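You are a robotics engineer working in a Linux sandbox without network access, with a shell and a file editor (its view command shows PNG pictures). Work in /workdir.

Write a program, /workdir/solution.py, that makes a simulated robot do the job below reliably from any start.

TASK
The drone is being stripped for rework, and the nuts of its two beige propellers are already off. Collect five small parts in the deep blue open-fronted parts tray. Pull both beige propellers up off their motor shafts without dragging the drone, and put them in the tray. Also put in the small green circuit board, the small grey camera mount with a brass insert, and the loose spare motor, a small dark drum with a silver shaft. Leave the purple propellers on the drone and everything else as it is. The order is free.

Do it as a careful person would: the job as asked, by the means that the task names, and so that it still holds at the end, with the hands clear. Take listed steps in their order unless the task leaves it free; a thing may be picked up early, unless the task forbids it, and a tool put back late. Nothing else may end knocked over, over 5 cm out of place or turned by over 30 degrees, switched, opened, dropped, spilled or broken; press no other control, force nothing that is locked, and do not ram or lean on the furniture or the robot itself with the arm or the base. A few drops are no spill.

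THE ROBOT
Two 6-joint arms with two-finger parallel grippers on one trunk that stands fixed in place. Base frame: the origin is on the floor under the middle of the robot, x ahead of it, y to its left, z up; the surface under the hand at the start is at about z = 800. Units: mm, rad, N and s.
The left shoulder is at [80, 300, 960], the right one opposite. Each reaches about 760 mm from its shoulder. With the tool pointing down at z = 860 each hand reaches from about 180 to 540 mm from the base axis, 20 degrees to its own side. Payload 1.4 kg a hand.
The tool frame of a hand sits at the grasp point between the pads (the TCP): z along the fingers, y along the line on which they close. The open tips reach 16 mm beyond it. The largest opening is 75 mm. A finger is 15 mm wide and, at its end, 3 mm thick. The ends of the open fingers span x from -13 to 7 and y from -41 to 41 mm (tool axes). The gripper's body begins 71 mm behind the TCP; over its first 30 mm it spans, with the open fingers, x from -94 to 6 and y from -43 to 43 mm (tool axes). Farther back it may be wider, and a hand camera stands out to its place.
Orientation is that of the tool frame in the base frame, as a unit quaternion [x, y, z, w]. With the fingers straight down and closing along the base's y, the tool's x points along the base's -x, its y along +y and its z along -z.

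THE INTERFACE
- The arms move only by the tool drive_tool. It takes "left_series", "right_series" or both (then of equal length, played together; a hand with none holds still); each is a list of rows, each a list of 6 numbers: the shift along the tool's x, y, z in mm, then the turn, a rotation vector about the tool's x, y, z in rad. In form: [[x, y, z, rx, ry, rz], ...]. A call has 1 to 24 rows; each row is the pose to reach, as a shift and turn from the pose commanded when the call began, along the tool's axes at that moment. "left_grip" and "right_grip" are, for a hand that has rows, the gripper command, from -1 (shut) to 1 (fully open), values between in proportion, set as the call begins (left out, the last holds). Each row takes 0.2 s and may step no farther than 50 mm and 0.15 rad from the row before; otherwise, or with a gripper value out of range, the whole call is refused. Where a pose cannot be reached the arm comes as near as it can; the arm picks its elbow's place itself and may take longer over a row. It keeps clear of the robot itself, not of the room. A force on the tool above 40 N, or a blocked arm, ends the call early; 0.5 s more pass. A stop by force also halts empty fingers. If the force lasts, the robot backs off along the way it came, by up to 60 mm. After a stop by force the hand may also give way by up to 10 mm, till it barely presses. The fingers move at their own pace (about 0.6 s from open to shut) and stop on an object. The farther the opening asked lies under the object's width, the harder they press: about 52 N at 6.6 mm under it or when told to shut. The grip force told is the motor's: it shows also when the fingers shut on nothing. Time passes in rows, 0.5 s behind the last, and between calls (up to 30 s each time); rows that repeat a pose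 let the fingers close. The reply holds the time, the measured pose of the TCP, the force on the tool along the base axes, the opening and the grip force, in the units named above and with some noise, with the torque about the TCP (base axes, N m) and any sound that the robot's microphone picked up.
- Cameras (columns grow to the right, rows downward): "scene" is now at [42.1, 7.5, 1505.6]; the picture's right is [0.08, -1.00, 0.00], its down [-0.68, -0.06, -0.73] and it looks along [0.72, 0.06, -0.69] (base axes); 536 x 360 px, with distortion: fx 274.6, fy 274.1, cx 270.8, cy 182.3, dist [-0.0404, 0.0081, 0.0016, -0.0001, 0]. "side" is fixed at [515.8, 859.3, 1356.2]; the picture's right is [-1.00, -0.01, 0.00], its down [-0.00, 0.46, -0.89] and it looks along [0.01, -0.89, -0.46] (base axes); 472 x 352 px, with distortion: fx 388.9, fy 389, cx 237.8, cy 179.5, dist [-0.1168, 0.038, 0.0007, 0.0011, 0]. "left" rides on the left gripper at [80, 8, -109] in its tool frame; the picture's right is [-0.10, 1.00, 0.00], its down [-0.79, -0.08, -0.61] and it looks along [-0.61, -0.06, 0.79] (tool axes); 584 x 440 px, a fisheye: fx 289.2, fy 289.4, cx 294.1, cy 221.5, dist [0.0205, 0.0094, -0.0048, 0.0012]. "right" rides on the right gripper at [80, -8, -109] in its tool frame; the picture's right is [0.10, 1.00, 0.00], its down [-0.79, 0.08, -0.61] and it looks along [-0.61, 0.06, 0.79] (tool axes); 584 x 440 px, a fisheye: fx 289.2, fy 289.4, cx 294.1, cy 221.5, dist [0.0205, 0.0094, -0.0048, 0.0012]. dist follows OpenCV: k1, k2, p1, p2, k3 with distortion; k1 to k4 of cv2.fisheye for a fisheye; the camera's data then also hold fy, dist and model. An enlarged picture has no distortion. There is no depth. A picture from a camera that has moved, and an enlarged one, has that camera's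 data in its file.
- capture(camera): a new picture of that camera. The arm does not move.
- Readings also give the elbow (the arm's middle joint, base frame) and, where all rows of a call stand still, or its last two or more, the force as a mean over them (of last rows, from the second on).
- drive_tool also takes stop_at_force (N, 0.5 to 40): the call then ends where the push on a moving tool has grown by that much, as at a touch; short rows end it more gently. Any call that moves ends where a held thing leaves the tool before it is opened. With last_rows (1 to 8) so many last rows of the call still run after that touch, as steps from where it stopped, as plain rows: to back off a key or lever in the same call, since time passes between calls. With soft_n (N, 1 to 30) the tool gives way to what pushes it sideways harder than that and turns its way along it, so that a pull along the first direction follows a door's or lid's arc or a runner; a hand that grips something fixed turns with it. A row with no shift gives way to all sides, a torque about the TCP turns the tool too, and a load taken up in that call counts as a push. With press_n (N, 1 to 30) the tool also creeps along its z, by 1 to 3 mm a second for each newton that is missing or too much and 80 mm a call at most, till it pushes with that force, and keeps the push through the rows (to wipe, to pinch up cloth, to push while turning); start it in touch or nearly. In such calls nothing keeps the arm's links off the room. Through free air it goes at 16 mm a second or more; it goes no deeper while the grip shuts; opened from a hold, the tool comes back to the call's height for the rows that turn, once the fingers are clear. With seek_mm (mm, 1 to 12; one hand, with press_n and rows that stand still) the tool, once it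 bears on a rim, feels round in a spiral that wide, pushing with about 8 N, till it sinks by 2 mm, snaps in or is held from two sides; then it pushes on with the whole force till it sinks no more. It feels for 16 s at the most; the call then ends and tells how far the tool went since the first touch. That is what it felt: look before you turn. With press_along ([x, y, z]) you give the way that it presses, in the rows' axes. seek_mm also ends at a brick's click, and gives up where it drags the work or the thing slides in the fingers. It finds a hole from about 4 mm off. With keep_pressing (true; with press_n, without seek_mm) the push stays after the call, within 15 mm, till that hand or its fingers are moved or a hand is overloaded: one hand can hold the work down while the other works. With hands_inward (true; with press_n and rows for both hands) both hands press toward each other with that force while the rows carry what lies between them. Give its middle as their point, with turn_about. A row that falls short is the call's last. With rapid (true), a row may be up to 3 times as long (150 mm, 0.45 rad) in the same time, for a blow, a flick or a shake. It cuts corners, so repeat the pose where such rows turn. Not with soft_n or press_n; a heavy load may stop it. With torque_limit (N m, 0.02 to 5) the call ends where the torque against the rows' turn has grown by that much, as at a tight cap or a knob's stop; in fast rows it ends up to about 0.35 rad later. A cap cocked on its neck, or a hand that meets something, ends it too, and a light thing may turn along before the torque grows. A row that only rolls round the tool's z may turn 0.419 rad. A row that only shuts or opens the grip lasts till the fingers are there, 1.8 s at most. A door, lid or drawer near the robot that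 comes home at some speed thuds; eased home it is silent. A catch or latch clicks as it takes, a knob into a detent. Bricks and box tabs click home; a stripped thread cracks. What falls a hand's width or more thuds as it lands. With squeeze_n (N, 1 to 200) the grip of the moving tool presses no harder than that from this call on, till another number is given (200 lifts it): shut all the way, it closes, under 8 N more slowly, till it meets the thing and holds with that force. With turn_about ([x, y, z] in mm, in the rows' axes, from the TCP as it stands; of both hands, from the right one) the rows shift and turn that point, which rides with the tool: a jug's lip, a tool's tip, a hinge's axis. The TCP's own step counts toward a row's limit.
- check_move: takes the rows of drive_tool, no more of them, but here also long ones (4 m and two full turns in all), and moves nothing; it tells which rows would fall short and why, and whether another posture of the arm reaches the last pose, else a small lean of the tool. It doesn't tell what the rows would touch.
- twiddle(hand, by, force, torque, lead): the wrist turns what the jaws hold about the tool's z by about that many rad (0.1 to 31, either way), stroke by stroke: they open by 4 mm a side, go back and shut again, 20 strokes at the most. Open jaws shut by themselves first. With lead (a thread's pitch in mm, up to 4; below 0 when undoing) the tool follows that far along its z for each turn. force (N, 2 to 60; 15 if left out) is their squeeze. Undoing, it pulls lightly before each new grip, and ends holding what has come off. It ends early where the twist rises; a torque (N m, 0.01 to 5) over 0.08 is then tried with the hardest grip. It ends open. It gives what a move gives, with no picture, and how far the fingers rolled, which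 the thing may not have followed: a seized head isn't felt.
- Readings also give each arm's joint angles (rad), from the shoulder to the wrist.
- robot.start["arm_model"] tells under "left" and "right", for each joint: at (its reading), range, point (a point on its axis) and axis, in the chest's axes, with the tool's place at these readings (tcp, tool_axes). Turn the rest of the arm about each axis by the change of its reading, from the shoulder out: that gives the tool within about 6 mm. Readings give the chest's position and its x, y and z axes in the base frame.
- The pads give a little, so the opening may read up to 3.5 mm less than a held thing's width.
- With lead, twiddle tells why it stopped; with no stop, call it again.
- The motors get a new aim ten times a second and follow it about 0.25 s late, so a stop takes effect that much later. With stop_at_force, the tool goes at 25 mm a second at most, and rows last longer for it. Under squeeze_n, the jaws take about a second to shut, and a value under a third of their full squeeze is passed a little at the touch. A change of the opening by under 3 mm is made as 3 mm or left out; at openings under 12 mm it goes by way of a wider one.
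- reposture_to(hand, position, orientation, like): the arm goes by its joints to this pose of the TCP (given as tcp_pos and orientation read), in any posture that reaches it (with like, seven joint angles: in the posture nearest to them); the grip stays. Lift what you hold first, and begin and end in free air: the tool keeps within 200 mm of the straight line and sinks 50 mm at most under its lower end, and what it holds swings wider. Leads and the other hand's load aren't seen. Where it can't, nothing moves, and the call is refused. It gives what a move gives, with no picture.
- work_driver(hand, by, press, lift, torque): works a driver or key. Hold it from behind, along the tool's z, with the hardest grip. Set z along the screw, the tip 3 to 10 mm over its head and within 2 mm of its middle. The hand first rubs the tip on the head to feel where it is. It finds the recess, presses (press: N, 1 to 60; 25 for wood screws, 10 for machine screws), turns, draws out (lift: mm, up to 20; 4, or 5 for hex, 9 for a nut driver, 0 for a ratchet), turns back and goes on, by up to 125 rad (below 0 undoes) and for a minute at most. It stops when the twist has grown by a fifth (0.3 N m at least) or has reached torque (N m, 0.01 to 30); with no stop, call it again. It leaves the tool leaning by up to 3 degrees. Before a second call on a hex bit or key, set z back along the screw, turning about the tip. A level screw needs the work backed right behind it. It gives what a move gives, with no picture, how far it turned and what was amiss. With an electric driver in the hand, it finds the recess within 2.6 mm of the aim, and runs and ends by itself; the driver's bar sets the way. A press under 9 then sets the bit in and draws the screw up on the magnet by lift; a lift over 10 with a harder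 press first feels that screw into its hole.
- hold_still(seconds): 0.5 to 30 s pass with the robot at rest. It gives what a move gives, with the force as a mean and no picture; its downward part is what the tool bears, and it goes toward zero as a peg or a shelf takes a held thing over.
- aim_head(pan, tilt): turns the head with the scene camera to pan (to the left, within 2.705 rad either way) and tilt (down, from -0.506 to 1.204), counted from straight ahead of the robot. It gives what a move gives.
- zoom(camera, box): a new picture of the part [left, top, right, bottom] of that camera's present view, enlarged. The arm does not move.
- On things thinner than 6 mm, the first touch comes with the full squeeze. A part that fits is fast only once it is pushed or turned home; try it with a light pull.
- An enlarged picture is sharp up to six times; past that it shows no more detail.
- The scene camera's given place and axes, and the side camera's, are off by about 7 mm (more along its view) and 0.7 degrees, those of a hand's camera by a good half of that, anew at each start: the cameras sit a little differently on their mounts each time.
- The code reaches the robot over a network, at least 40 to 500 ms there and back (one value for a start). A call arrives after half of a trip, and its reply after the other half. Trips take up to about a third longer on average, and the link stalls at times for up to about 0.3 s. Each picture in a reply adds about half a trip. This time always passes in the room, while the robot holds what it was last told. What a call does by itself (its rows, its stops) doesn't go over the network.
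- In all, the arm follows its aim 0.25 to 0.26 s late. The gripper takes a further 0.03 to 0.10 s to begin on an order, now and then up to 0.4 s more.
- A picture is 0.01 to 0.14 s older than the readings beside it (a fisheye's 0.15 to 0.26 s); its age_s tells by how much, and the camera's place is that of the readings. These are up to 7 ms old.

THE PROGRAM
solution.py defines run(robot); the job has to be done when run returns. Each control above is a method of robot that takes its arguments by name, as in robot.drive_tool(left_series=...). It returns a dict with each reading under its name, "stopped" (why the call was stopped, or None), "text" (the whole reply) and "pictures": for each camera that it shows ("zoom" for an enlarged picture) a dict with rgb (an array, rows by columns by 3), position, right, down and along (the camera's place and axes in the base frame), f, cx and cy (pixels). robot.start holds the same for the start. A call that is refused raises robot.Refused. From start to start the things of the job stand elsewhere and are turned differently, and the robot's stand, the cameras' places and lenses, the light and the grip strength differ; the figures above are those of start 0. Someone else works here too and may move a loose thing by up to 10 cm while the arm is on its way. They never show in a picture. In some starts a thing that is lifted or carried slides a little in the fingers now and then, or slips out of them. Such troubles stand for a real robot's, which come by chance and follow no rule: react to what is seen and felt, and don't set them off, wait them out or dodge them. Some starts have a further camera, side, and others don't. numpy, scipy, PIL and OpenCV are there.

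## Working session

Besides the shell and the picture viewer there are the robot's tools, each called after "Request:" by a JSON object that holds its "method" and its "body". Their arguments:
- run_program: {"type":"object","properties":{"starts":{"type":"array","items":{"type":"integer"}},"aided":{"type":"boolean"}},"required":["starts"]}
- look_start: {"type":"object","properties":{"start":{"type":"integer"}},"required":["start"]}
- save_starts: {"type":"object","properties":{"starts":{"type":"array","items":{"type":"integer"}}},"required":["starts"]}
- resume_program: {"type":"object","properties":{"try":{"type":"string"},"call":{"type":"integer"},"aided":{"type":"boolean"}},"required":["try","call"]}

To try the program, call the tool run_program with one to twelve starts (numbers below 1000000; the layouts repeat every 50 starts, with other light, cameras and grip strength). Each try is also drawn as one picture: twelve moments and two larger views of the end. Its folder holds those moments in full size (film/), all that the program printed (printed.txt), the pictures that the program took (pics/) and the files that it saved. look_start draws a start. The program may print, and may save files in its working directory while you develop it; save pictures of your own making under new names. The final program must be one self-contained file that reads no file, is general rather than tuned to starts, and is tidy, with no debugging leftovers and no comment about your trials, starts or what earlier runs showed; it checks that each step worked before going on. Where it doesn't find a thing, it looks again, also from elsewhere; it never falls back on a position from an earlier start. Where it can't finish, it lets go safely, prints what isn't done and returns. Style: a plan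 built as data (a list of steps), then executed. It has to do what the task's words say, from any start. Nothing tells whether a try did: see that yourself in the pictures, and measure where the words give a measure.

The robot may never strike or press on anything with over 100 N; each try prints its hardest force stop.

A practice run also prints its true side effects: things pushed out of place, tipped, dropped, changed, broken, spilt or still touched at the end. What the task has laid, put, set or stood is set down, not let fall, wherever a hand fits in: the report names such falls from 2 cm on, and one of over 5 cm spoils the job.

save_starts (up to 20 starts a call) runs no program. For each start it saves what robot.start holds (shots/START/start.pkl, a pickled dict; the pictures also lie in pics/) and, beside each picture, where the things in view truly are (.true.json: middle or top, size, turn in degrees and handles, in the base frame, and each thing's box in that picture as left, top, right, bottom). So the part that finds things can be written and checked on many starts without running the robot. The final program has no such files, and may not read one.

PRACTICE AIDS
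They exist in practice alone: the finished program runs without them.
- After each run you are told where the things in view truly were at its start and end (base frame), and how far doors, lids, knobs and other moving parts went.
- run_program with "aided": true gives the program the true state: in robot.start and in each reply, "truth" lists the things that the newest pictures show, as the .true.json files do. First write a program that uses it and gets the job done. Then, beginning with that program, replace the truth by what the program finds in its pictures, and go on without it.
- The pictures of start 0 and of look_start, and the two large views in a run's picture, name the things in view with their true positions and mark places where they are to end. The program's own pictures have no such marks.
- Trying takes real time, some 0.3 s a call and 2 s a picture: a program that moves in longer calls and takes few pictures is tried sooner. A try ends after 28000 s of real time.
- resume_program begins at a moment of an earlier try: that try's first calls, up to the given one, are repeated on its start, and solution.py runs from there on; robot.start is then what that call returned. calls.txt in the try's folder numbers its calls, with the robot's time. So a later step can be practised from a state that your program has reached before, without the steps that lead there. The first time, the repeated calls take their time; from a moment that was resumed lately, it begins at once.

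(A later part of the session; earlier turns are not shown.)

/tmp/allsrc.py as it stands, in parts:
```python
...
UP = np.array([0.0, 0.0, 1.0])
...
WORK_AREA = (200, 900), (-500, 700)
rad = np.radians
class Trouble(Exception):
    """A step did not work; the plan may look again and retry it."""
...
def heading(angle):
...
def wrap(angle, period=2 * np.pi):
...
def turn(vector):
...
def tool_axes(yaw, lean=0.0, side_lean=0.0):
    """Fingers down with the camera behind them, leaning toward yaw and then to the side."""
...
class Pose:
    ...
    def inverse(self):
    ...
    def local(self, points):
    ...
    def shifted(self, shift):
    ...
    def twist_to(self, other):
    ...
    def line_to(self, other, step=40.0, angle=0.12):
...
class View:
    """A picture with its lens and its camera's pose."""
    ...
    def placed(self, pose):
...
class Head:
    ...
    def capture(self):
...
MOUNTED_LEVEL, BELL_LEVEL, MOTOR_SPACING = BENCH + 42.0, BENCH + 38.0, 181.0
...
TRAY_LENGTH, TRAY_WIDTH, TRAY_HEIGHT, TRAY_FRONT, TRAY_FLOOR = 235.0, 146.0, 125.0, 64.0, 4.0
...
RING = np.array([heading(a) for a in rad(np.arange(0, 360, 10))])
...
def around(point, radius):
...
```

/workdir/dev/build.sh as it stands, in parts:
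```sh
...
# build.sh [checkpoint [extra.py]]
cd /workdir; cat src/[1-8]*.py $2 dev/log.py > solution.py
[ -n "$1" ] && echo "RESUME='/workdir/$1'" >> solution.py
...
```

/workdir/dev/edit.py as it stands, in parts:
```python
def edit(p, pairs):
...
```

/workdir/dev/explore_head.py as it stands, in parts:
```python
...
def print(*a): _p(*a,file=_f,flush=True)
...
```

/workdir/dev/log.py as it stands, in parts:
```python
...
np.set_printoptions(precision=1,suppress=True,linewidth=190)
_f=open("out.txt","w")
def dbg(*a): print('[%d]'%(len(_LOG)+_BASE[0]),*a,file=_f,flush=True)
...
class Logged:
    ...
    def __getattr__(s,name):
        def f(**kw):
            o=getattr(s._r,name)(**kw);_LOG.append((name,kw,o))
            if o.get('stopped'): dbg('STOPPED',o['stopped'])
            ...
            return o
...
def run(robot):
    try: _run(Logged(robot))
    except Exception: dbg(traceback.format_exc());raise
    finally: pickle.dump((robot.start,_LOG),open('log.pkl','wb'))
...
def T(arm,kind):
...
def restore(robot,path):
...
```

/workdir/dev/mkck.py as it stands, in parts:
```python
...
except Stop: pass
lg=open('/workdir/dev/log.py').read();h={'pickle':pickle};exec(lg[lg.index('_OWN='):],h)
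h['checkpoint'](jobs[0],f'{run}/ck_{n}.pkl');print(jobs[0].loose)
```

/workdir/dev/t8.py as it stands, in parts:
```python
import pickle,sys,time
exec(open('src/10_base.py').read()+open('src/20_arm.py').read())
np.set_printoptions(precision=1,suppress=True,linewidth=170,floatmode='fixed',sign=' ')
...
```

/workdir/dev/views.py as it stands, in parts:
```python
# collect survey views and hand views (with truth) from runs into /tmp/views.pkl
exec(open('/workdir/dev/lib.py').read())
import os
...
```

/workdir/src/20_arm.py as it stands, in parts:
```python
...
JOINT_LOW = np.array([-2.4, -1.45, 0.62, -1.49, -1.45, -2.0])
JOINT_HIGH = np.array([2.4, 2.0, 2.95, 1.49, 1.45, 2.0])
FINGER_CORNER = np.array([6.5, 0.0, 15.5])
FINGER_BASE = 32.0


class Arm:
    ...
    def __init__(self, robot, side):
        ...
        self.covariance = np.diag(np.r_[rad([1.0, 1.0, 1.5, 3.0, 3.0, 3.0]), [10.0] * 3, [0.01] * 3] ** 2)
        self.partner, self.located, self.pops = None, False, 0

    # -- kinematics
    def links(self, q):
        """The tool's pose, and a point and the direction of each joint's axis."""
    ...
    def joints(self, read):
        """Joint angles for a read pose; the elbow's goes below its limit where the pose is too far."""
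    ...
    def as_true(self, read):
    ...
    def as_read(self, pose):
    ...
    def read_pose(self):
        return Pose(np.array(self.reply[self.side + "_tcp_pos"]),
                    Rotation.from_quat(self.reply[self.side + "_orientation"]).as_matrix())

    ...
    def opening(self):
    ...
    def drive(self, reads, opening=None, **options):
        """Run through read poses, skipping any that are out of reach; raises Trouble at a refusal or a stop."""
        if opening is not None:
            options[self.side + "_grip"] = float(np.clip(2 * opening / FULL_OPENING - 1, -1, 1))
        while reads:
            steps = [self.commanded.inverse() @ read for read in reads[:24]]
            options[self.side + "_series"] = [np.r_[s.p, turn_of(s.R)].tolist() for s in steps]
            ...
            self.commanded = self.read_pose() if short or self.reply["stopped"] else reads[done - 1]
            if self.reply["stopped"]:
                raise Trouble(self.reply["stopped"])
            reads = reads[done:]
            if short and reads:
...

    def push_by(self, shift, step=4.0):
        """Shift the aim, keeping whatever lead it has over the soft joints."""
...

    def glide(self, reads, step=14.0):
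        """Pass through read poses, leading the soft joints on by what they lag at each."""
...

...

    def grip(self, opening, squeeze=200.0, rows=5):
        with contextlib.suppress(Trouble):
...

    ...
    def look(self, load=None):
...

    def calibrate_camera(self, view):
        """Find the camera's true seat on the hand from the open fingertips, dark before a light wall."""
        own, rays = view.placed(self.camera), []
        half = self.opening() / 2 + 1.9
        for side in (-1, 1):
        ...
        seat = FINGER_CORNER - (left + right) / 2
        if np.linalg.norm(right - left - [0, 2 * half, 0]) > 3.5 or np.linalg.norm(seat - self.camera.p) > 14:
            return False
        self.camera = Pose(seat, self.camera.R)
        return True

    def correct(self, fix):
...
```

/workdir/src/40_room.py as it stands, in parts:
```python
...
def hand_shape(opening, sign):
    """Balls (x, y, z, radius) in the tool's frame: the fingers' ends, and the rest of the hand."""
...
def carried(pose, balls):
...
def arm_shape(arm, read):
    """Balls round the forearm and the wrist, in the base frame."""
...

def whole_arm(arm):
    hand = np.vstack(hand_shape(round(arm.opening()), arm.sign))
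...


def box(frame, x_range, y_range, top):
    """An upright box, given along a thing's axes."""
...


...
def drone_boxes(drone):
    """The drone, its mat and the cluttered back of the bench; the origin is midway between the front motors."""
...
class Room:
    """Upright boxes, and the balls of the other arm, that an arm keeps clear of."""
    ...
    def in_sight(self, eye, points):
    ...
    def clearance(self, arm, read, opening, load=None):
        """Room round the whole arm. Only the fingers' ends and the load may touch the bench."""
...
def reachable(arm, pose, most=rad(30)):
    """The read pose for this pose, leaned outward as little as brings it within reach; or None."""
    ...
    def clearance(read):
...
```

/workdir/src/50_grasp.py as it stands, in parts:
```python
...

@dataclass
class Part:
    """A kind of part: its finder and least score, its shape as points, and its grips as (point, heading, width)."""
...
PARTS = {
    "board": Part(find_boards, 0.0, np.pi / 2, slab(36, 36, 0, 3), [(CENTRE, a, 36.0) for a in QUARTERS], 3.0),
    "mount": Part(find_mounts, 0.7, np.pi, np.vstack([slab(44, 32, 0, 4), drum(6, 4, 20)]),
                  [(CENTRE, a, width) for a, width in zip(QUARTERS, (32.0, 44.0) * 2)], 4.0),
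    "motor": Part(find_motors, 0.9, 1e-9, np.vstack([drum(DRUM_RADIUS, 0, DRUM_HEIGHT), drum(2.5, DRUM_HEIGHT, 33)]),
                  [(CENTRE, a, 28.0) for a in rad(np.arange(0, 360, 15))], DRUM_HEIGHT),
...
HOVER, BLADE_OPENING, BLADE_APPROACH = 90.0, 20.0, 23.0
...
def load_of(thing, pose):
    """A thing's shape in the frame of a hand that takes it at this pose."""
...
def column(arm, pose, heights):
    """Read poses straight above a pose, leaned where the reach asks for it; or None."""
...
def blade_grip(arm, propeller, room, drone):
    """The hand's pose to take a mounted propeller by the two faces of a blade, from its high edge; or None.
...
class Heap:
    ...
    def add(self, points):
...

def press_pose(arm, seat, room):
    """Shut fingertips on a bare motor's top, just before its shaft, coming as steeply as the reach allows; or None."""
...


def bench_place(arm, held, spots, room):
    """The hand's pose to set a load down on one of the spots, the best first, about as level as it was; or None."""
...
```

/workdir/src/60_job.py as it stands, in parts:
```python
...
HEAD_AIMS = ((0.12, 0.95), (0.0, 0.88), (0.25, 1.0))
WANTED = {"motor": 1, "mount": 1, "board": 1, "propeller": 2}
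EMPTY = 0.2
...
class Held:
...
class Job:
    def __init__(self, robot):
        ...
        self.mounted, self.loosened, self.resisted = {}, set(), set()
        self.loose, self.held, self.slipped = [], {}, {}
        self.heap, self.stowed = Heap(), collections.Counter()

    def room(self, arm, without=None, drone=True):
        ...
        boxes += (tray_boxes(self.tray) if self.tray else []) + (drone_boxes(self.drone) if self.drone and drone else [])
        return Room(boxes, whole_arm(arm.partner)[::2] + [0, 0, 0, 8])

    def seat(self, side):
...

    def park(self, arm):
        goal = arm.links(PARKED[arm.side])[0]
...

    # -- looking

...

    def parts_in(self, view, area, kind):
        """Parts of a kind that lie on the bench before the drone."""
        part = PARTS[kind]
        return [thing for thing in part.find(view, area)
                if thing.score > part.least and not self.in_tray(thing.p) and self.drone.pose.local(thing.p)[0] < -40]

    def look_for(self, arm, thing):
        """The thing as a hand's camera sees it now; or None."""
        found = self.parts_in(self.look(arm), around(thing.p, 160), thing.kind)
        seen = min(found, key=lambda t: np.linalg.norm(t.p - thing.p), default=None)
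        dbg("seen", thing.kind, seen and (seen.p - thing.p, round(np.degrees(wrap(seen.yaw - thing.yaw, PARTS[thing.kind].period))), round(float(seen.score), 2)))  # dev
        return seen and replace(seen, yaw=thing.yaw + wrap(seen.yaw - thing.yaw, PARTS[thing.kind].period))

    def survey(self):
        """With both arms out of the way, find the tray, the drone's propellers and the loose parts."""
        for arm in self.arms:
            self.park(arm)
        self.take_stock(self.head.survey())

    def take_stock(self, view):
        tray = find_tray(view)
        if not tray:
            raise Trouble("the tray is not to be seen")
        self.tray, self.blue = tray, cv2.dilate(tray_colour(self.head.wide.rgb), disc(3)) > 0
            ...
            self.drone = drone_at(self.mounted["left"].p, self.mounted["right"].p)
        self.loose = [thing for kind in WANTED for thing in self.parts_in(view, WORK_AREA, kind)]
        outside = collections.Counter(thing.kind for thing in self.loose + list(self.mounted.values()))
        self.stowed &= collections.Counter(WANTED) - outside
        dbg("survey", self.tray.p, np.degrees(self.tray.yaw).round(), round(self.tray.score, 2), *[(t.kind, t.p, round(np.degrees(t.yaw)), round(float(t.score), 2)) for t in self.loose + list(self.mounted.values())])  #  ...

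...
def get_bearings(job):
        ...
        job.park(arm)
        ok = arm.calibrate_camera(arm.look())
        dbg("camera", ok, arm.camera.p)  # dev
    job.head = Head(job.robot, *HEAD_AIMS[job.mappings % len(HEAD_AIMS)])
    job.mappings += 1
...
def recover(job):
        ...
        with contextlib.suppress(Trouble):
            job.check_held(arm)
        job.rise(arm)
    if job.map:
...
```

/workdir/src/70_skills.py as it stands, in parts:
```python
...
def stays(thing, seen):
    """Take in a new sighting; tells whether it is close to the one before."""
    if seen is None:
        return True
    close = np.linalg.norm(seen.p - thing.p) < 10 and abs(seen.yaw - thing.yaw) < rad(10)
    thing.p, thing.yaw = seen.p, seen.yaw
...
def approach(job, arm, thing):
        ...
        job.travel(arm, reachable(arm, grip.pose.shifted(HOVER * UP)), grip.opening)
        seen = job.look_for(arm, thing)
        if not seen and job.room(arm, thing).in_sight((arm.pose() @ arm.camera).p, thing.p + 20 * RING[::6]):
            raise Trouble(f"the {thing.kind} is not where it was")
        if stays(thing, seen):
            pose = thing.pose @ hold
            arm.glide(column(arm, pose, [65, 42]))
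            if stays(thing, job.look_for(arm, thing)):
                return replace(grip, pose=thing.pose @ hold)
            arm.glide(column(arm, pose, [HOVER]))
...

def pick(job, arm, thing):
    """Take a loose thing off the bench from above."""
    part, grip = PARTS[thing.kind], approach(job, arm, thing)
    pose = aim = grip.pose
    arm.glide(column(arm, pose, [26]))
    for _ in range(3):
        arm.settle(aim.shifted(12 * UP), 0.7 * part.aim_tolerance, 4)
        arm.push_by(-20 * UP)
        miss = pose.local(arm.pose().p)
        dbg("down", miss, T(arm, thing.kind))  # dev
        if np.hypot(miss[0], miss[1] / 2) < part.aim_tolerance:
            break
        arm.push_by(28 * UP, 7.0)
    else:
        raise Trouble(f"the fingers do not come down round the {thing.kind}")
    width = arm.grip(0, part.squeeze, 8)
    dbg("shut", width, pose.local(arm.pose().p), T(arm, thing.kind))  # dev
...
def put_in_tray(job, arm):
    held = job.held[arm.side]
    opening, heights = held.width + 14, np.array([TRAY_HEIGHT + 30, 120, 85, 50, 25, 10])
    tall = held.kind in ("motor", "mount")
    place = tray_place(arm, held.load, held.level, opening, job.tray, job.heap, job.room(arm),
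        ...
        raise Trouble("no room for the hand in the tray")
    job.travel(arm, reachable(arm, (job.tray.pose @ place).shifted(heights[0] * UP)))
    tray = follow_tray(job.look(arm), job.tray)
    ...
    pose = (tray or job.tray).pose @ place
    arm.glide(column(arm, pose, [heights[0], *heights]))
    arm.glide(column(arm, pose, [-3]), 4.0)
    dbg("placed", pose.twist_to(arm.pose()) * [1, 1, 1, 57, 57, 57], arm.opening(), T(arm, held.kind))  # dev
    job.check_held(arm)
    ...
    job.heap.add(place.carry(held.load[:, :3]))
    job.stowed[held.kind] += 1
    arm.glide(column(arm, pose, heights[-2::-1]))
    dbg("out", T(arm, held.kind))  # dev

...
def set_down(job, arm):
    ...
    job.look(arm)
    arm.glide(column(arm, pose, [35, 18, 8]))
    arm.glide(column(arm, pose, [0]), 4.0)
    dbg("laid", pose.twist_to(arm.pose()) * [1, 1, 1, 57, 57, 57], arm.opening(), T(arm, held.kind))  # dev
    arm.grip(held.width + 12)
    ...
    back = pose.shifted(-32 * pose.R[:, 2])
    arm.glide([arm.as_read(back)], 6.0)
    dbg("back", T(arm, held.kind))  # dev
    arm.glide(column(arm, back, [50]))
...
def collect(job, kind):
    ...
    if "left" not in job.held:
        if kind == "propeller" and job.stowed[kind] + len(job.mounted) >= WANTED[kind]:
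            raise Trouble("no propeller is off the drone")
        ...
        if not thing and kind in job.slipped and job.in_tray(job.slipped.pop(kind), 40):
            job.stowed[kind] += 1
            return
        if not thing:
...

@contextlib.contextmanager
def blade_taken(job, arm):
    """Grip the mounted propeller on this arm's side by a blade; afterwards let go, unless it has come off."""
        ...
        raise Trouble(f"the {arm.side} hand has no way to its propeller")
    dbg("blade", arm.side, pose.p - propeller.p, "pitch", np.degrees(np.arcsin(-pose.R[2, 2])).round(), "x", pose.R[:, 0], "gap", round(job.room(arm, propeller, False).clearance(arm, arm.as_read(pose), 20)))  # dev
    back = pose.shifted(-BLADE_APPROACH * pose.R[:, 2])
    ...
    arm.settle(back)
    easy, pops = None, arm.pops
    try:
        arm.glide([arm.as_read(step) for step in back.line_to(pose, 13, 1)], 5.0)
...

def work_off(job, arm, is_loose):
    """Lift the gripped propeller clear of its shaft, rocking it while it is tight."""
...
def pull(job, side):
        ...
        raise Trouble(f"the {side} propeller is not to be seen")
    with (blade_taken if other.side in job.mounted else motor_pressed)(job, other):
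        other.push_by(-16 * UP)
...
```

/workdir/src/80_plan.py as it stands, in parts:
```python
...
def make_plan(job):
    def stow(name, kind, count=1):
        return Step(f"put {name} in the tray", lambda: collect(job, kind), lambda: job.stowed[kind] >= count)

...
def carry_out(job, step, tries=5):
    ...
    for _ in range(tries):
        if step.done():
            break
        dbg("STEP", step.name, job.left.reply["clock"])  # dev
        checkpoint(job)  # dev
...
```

```bash
cd /workdir && rm -rf src_v2 && cp -r src src_v2 && cat > /tmp/ed.py <<'EOF'
exec(open('/workdir/dev/edit.py').read())
edit('src/20_arm.py',[
("FINGER_BASE = 32.0\n","FRICTION_LAG, SHOULDER_LAG = np.array([3, 7, 6, 5, 4, 3]) / 1000, np.array([0, 7.5, 0, 0, 0, 0]) / 1000\n"),
("        self.partner, self.located, self.pops = None, False, 0\n","        self.sag = np.zeros(6)\n        self.partner, self.located, self.pops = None, False, 0\n"),
("skipping any that are out of reach; raises Trouble at a refusal or a stop.","skipping one or two that are out of reach; raises Trouble at a refusal or a stop."),
("        while reads:\n","        shorts = 0\n        while reads:\n"),
("""            if self.reply["stopped"]:
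                raise Trouble(self.reply["stopped"])
""","""            shorts += bool(short)
            if self.reply["stopped"] or shorts > 2:
                raise Trouble(self.reply["stopped"] or f"the {self.side} arm cannot go that way")
"""),
(("    def glide(self","    def grip(self"),'''    def glide(self, reads, step=14.0, touching=False):
        """Pass through read poses in straight lines, aiming ahead of each joint by what friction makes it trail."""
        if not reads:
            raise Trouble(f"the {self.side} hand cannot reach that far")
        path, rows = [self.read_pose()], [self.commanded]
        for read in reads:
            path += path[-1].line_to(read, step, 0.08)
        q = np.array([self.joints(read) for read in path])
        lags = (FRICTION_LAG + SHOULDER_LAG * q[1:, 1:2].clip(0)) * np.tanh(np.diff(q, axis=0) / 0.0015)
        for aim in np.clip(q[1:] + self.sag + lags, JOINT_LOW, JOINT_HIGH):
            rows += rows[-1].line_to(self.links(aim)[0])
        self.drive(rows[1:])
        miss = np.linalg.norm(self.read_pose().p - reads[-1].p)
        dbg("glide", self.side, len(rows) - 1, touching, self.read_pose().p - reads[-1].p, (q[-1] - self.joints(self.read_pose())) * 1e3, self.sag * 1e3)  # dev
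        if not touching and miss > 25:
            raise Trouble(f"something holds the {self.side} hand back")
        if not touching and miss < 12:
            self.sag = np.clip(self.sag + 0.3 * (q[-1] - self.joints(self.read_pose())), -0.02, 0.02)

    def settle(self, pose, within=2.0):
        """Bring the hand to rest at the pose."""
        for _ in range(3):
            if np.linalg.norm(self.pose().p - pose.p) > within:
                self.glide([self.as_read(pose)], 6.0)

    def lean_on(self, pose, depth):
        """Lower the hand slowly toward a depth under the pose, so that it rests lightly on what is there."""
        self.glide([self.as_read(pose.shifted(-depth * UP))], 4.0, touching=True)

'''),
(("    def calibrate_camera(self, view):","        half = self.opening() / 2 + 1.9"),'''    def calibrate_camera(self):
        """Find the camera's true seat on the hand from the open fingertips, dark before a light wall."""
        view = View(self.robot.capture(camera=self.side)["pictures"][self.side])
        self.camera = self.read_pose().inverse() @ view.pose
        own, rays = view.placed(self.camera), []
'''),
("np.linalg.norm(seat - self.camera.p) > 14:\n            return False\n        self.camera = Pose(seat, self.camera.R)\n        return True\n",
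 "np.linalg.norm(seat - self.camera.p) > 24:\n            return False\n        self.camera = Pose(seat, self.camera.R)\n        return True\n"),
])
edit('src/40_room.py',[
(("def whole_arm(arm):","def box("),'''def whole_arm(arm, read, opening):
    """Balls that the other arm keeps clear of."""
    hand = np.vstack(hand_shape(round(opening), arm.sign))
    return np.vstack([carried(arm.as_true(read), hand), arm_shape(arm, read)])[::-2] + [0, 0, 0, 8]


'''),
])
edit('src/50_grasp.py',[
(("def press_pose(","def bench_place("),'''def press_pose(arm, seat, room, drone):
    """Shut fingertips on a bare motor's top, just before its shaft, coming as steeply as the reach allows; or None."""
    best, best_score = None, -np.inf
    for pitch, swing, roll in itertools.product(rad(np.arange(45, 19, -5)), rad([0, -15, 15]), (np.pi / 2, -np.pi / 2)):
        toward = np.arctan2(*(seat - arm.root)[1::-1]) + swing
        R = tool_axes(toward, np.pi / 2 - pitch) @ turn(roll * UP)
        pose = Pose(seat - 8 * heading(toward) + 1.5 * UP - R @ [1, 0, 16], R)
        reads = [arm.as_read(pose.shifted(UP * height)) for height in (-15, 30, 0)]
        if min(map(arm.slack, reads)) > 0.03 and drone.clearance(arm, reads[1], 0) > 8:
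            gap = min(room.clearance(arm, read, 0) for read in reads[1:])
            score = min(gap, 28) + 30 * pitch - 12 * abs(swing)
            if gap > 0 and score > best_score:
                best, best_score = pose, score
    return best


'''),
])
edit('src/60_job.py',[
("        self.loose, self.held, self.slipped = [], {}, {}\n        self.heap, self.stowed = Heap(), collections.Counter()\n",
 "        self.loose, self.unseen, self.held, self.slipped = [], [], {}, {}\n        self.heap, self.placed = Heap(), collections.Counter()\n"),
("        return Room(boxes, whole_arm(arm.partner)[::2] + [0, 0, 0, 8])\n",
 '''        return Room(boxes, whole_arm(arm.partner, arm.partner.read_pose(), arm.partner.opening()))

    def stowed(self, kind):
        """How many parts of a kind were put in the tray and have not been seen outside it since."""
        outside = self.loose + list(self.mounted.values()) + list(self.held.values())
        return min(self.placed[kind], WANTED[kind] - sum(thing.kind == kind for thing in outside))
'''),
(("    def park(self, arm):","    # -- looking"),'''    def fold(self, arm):
        goal = arm.links(PARKED[arm.side])[0]
        if np.linalg.norm(arm.commanded.p - goal.p) > 15:
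            self.travel(arm, goal)

    def park(self, arm):
        """Fold an arm out of the way; where the other one bars it, that one goes first."""
        try:
            self.fold(arm)
        except Trouble:
            self.fold(arm.partner)
            self.fold(arm)

'''),
(("    def parts_in(self","    def survey(self)"),'''    def parts_in(self, view, area, kind):
        """Parts of a kind that lie on the bench before the drone."""
        part = PARTS[kind]
        found = [thing for thing in part.find(view, area)
                 if thing.score > part.least and not self.in_tray(thing.p) and self.drone.pose.local(thing.p)[0] < -40]
        mounts = [thing for thing in self.loose if thing.kind == "mount" and kind == "motor"]
        return [thing for thing in found if all(np.linalg.norm(thing.p - mount.p) > 28 for mount in mounts)]

    def look_for(self, arm, thing):
        """The thing as a hand's camera sees it now. Missing it is trouble, unless the head has since seen it there again."""
        view = self.look(arm)
        seen = min(self.parts_in(view, around(thing.p, 160), thing.kind), key=lambda t: np.linalg.norm(t.p - thing.p), default=None)
        dbg("seen", thing.kind, seen and (seen.p - thing.p, round(np.degrees(wrap(seen.yaw - thing.yaw, PARTS[thing.kind].period))), round(float(seen.score), 2)))  # dev
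        if seen:
            return replace(seen, yaw=thing.yaw + wrap(seen.yaw - thing.yaw, PARTS[thing.kind].period))
        if any(np.linalg.norm(place - thing.p) < 12 for place in self.unseen):
            return thing
        if not self.room(arm, thing).in_sight(view.pose.p, thing.p + 20 * RING[::6]):
            return thing
        self.unseen.append(thing.p)
        raise Trouble(f"the {thing.kind} is not where it was")

'''),
('''        self.loose = [thing for kind in WANTED for thing in self.parts_in(view, WORK_AREA, kind)]
        outside = collections.Counter(thing.kind for thing in self.loose + list(self.mounted.values()))
        self.stowed &= collections.Counter(WANTED) - outside
''','''        self.loose = []
        for kind in WANTED:
            self.loose += self.parts_in(view, WORK_AREA, kind)
'''),
('WANTED = {"motor": 1, "mount": 1, "board": 1, "propeller": 2}','WANTED = {"mount": 1, "motor": 1, "board": 1, "propeller": 2}'),
("        ok = arm.calibrate_camera(arm.look())\n        dbg(\"camera\", ok, arm.camera.p)  # dev\n","        arm.calibrate_camera()\n        dbg(\"camera\", arm.camera.p)  # dev\n"),
])
edit('src/70_skills.py',[
("    if seen is None:\n        return True\n",""),
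(("        seen = job.look_for(arm, thing)\n","            pose = thing.pose @ hold"),"        if stays(thing, job.look_for(arm, thing)):\n"),
(("def pick(job","    width = arm.grip(0, part.squeeze, 8)"),'''def pick(job, arm, thing):
    """Take a loose thing off the bench from above."""
    part, grip = PARTS[thing.kind], approach(job, arm, thing)
    pose = grip.pose
    for _ in range(3):
        arm.glide(column(arm, pose, [26, 14]), 8.0)
        arm.lean_on(pose, 7)
        miss = pose.local(arm.pose().p)
        dbg("down", miss, T(arm, thing.kind))  # dev
        if np.hypot(miss[0], miss[1] / 2) < part.aim_tolerance:
            break
    else:
        raise Trouble(f"the fingers do not come down round the {thing.kind}")
'''),
("    opening, heights = held.width + 14, np.array([TRAY_HEIGHT + 30, 120, 85, 50, 25, 10])\n","    opening, above = held.width + 14, TRAY_HEIGHT + 30\n"),
("(job.tray.pose @ place).shifted(heights[0] * UP)","(job.tray.pose @ place).shifted(above * UP)"),
("""    arm.glide(column(arm, pose, [heights[0], *heights]))
    arm.glide(column(arm, pose, [-3]), 4.0)
""","""    for heights in ([above], [120, 85, 50], [25, 10]):
        arm.glide(column(arm, pose, heights))
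    arm.lean_on(pose, 3)
"""),
("    job.stowed[held.kind] += 1\n    arm.glide(column(arm, pose, heights[-2::-1]))\n","    job.placed[held.kind] += 1\n    arm.glide(column(arm, pose, [25, 50, 85, 120, above]))\n"),
("""    arm.glide(column(arm, pose, [35, 18, 8]))
    arm.glide(column(arm, pose, [0]), 4.0)
""","""    arm.glide(column(arm, pose, [35]))
    arm.glide(column(arm, pose, [18, 8]))
    arm.lean_on(pose, 0)
"""),
("    arm.glide([arm.as_read(back)], 6.0)\n    dbg(\"back\"","    arm.glide([arm.as_read(back)], 6.0, touching=True)\n    dbg(\"back\""),
('job.stowed[kind] + len(job.mounted)','job.stowed(kind) + len(job.mounted)'),
("            job.stowed[kind] += 1\n            return","            job.placed[kind] += 1\n            return"),
(("@contextlib.contextmanager\ndef blade_taken","    dbg(\"blade\""),'''def drone_poses(job):
    """For each hand, its pose on its propeller's blade or on its bare motor. The left one has less room, so it chooses first."""
    poses, drone = {}, Room(drone_boxes(job.drone))
    for arm in job.arms:
        propeller = job.mounted.get(arm.side)
        room = job.room(arm, propeller, drone=False)
        if poses:
            room.balls = np.vstack([whole_arm(job.left, read, BLADE_OPENING) for read in column(job.left, poses[job.left], [0, 60]) or []]
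                                   + [room.balls])
        poses[arm] = (blade_grip(arm, propeller, room, drone) if propeller else
                      press_pose(arm, np.r_[job.seat(arm.side)[:2], BELL_LEVEL], room, drone))
        if not poses[arm]:
            raise Trouble(f"the {arm.side} hand has no way to the drone")
    return poses


@contextlib.contextmanager
def blade_taken(job, arm, pose):
    """Grip the mounted propeller on this arm's side by a blade; afterwards let go, unless it has come off."""
    propeller = job.mounted[arm.side]  # dev
'''),
(("    easy, pops = None, arm.pops\n","def work_off("),'''    pops = arm.pops
    try:
        arm.glide([arm.as_read(pose)], 4.0, touching=True)
        dbg("at", pose.twist_to(arm.pose()) * [1, 1, 1, 57, 57, 57], T(arm, "propeller"), T(arm, "drone"))  # dev
        width = arm.grip(0, 60, 7) if np.linalg.norm(arm.pose().p - pose.p) < 7 else 0
        dbg("shut", width, pose.twist_to(arm.pose()) * [1, 1, 1, 57, 57, 57], T(arm, "propeller"), T(arm, "drone"))  # dev
        if not EMPTY < width < 5:
            raise Trouble(f"the {arm.side} fingers missed the blade")
        yield lambda: arm.pops > pops or arm.side in job.loosened
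    finally:
        if arm.pops > pops:
            job.loosened.add(arm.side)
        if arm.side not in job.held:
            arm.glide([arm.read_pose().shifted(min(0, pose.p[2] - arm.pose().p[2]) * UP)], 4.0, touching=True)
            dbg("eased", pose.twist_to(arm.pose()) * [1, 1, 1, 57, 57, 57], T(arm, "propeller"), T(arm, "drone"))  # dev
            arm.grip(BLADE_OPENING)
            clear = back.shifted(-6 * pose.R[:, 2])
            arm.glide([arm.as_read(back), arm.as_read(clear.shifted(6 * UP))], 5.0, touching=True)
            arm.glide(column(arm, clear, [35, 80]))
            dbg("released", T(arm, "propeller"), T(arm, "drone"))  # dev


@contextlib.contextmanager
def blade_held(job, arm, pose):
    """Hold the drone down by a blade of the propeller on this arm's side."""
    with blade_taken(job, arm, pose):
        arm.push_by(-16 * UP)
        yield


@contextlib.contextmanager
def motor_pressed(job, arm, pose):
    """Hold the drone down with shut fingertips on the bare motor on this arm's side."""
    job.travel(arm, reachable(arm, pose.shifted(80 * UP)), 0)
    job.look(arm)
    arm.glide(column(arm, pose, [55, 35]))
    job.look(arm)
    arm.glide(column(arm, pose, [22]))
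    try:
        arm.lean_on(pose, 3)
        height = arm.pose().p[2] - pose.p[2]
        arm.lean_on(pose, 13 - height)
        dbg("pressed", round(height, 1), pose.twist_to(arm.pose()) * [1, 1, 1, 57, 57, 57], pose.R[:, 0], pose.R[:, 2])  # dev
        if arm.pose().p[2] - pose.p[2] < -10:
            raise Trouble(f"the {arm.side} fingers missed the bare motor")
        yield
    finally:
        arm.glide([arm.read_pose().shifted(8 * UP)], 4.0, touching=True)
        arm.glide(column(arm, pose, [35, 80]))
        dbg("released", T(arm, "drone"))  # dev


'''),
(("    with (blade_taken if other.side","    job.check_held(arm)\n"),'''    poses = drone_poses(job)
    pose = poses[arm]
    with (blade_held if other.side in job.mounted else motor_pressed)(job, other, poses[other]):
        dbg("holding", other.reply[other.side + "_force"], T(other, "drone"))  # dev
        with blade_taken(job, arm, pose) as is_loose:
            work_off(job, arm, is_loose)
            job.loosened.add(side)
            job.held[side] = Held("propeller", load_of(job.mounted.pop(side), pose), pose.R.T @ UP, arm.opening(), True)
            arm.glide(column(arm, pose, [60]))
'''),
])
edit('src/80_plan.py',[
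("job.stowed[kind] >= count","job.stowed(kind) >= count"),
("        if step.done():\n            break\n        dbg","        if step.done() or job.left.reply[\"clock\"] > PATIENCE:\n            break\n        dbg"),
("@dataclass\nclass Step:","PATIENCE = 1500.0\n\n\n@dataclass\nclass Step:"),
])
edit('dev/log.py',[
("            o=getattr(s._r,name)(**kw);","            if len(_LOG)>LIMIT[0] or time.time()-_T0>LIMIT[1]*60: raise SystemExit('dev limit')\n            o=getattr(s._r,name)(**kw);"),
("_LOG=[]\n","_LOG=[];LIMIT=[1000,55];_T0=time.time()\n"),
("    except Exception: dbg","    except SystemExit: dbg('DEV LIMIT')\n    except Exception: dbg"),
])
EOF
python3 /tmp/ed.py && grep -n "time.time\|LIMIT" dev/log.py | cut -c1-160; python3 -m pyflakes --version 2>&1 | head -1; cat > /tmp/t.py <<'EOF'
exec(open('/workdir/dev/lib.py').read())
exec(open('/workdir/dev/log.py').read().replace('_f=open("out.txt","w")','_f=sys.stdout'))
for ck in ('024_start12/ck_233','024_start12/ck_128','024_start6/ck_334','024_start3/ck_211','024_start11/ck_218'):
    job=restore(None,'runs/%s.pkl'%ck)
    for a in job.arms:
        p=a.links(PARKED[a.side])[0];a.commanded=p
        a.reply=dict(a.reply);a.reply[a.side+'_tcp_pos']=p.p;a.reply[a.side+'_orientation']=Rotation.from_matrix(p.R).as_quat()
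    t=time.time()
    try:
        P=drone_poses(job)
        D=[whole_arm(a,a.as_read(P[a]),20) for a in job.arms]
        print(ck,[(P[a].R[:,0],P[a].R[:,2]) for a in job.arms],(cdist(D[0][:,:3],D[1][:,:3])-D[0][:,3:]-D[1][:,3]+16).min().round(),round(time.time()-t,1))
    except Trouble as e: print(ck,e)
a=job.left;q=np.array([.3,.8,1.2,.9,.2,.5]);print((a.joints(a.links(q)[0])-q)*1e3)
EOF
python3 /tmp/t.py
```

```text
8:_LOG=[];LIMIT=[1000,55];_T0=time.time()
13:            if len(_LOG)>LIMIT[0] or time.time()-_T0>LIMIT[1]*60: raise SystemExit('dev limit')
23:    except SystemExit: dbg('DEV LIMIT')
python3.13: No module named pyflakes
024_start12/ck_233 [(array([-0.4,  0.9, -0.1]), array([ 0.9,  0.3, -0.4])), (array([-0.4,  0.9, -0. ]), array([ 0.9,  0.4, -0.3]))] 55.0 0.2
024_start12/ck_128 [(array([-0.4,  0.9, -0.1]), array([ 0.9,  0.3, -0.4])), (array([ 0.2, -1. , -0. ]), array([ 0.9,  0.2, -0.4]))] 46.0 0.1
024_start6/ck_334 [(array([-0.3,  0.9, -0.2]), array([ 0.9,  0.3, -0.3])), (array([-0.4,  0.9, -0. ]), array([ 0.8,  0.4, -0.4]))] 54.0 0.8
024_start3/ck_211 [(array([-0.3,  0.9, -0.2]), array([ 0.9,  0.2, -0.3])), (array([-0.6,  0.8, -0. ]), array([ 0.7,  0.5, -0.5]))] 64.0 0.2
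024_start11/ck_218 [(array([-0. ,  1. , -0.3]), array([ 1. , -0. , -0.3])), (array([ 0.4, -0.9, -0. ]), array([ 0.6,  0.3, -0.7]))] 56.0 0.2
[-0. -0.  0. -0. -0.  0.]
```

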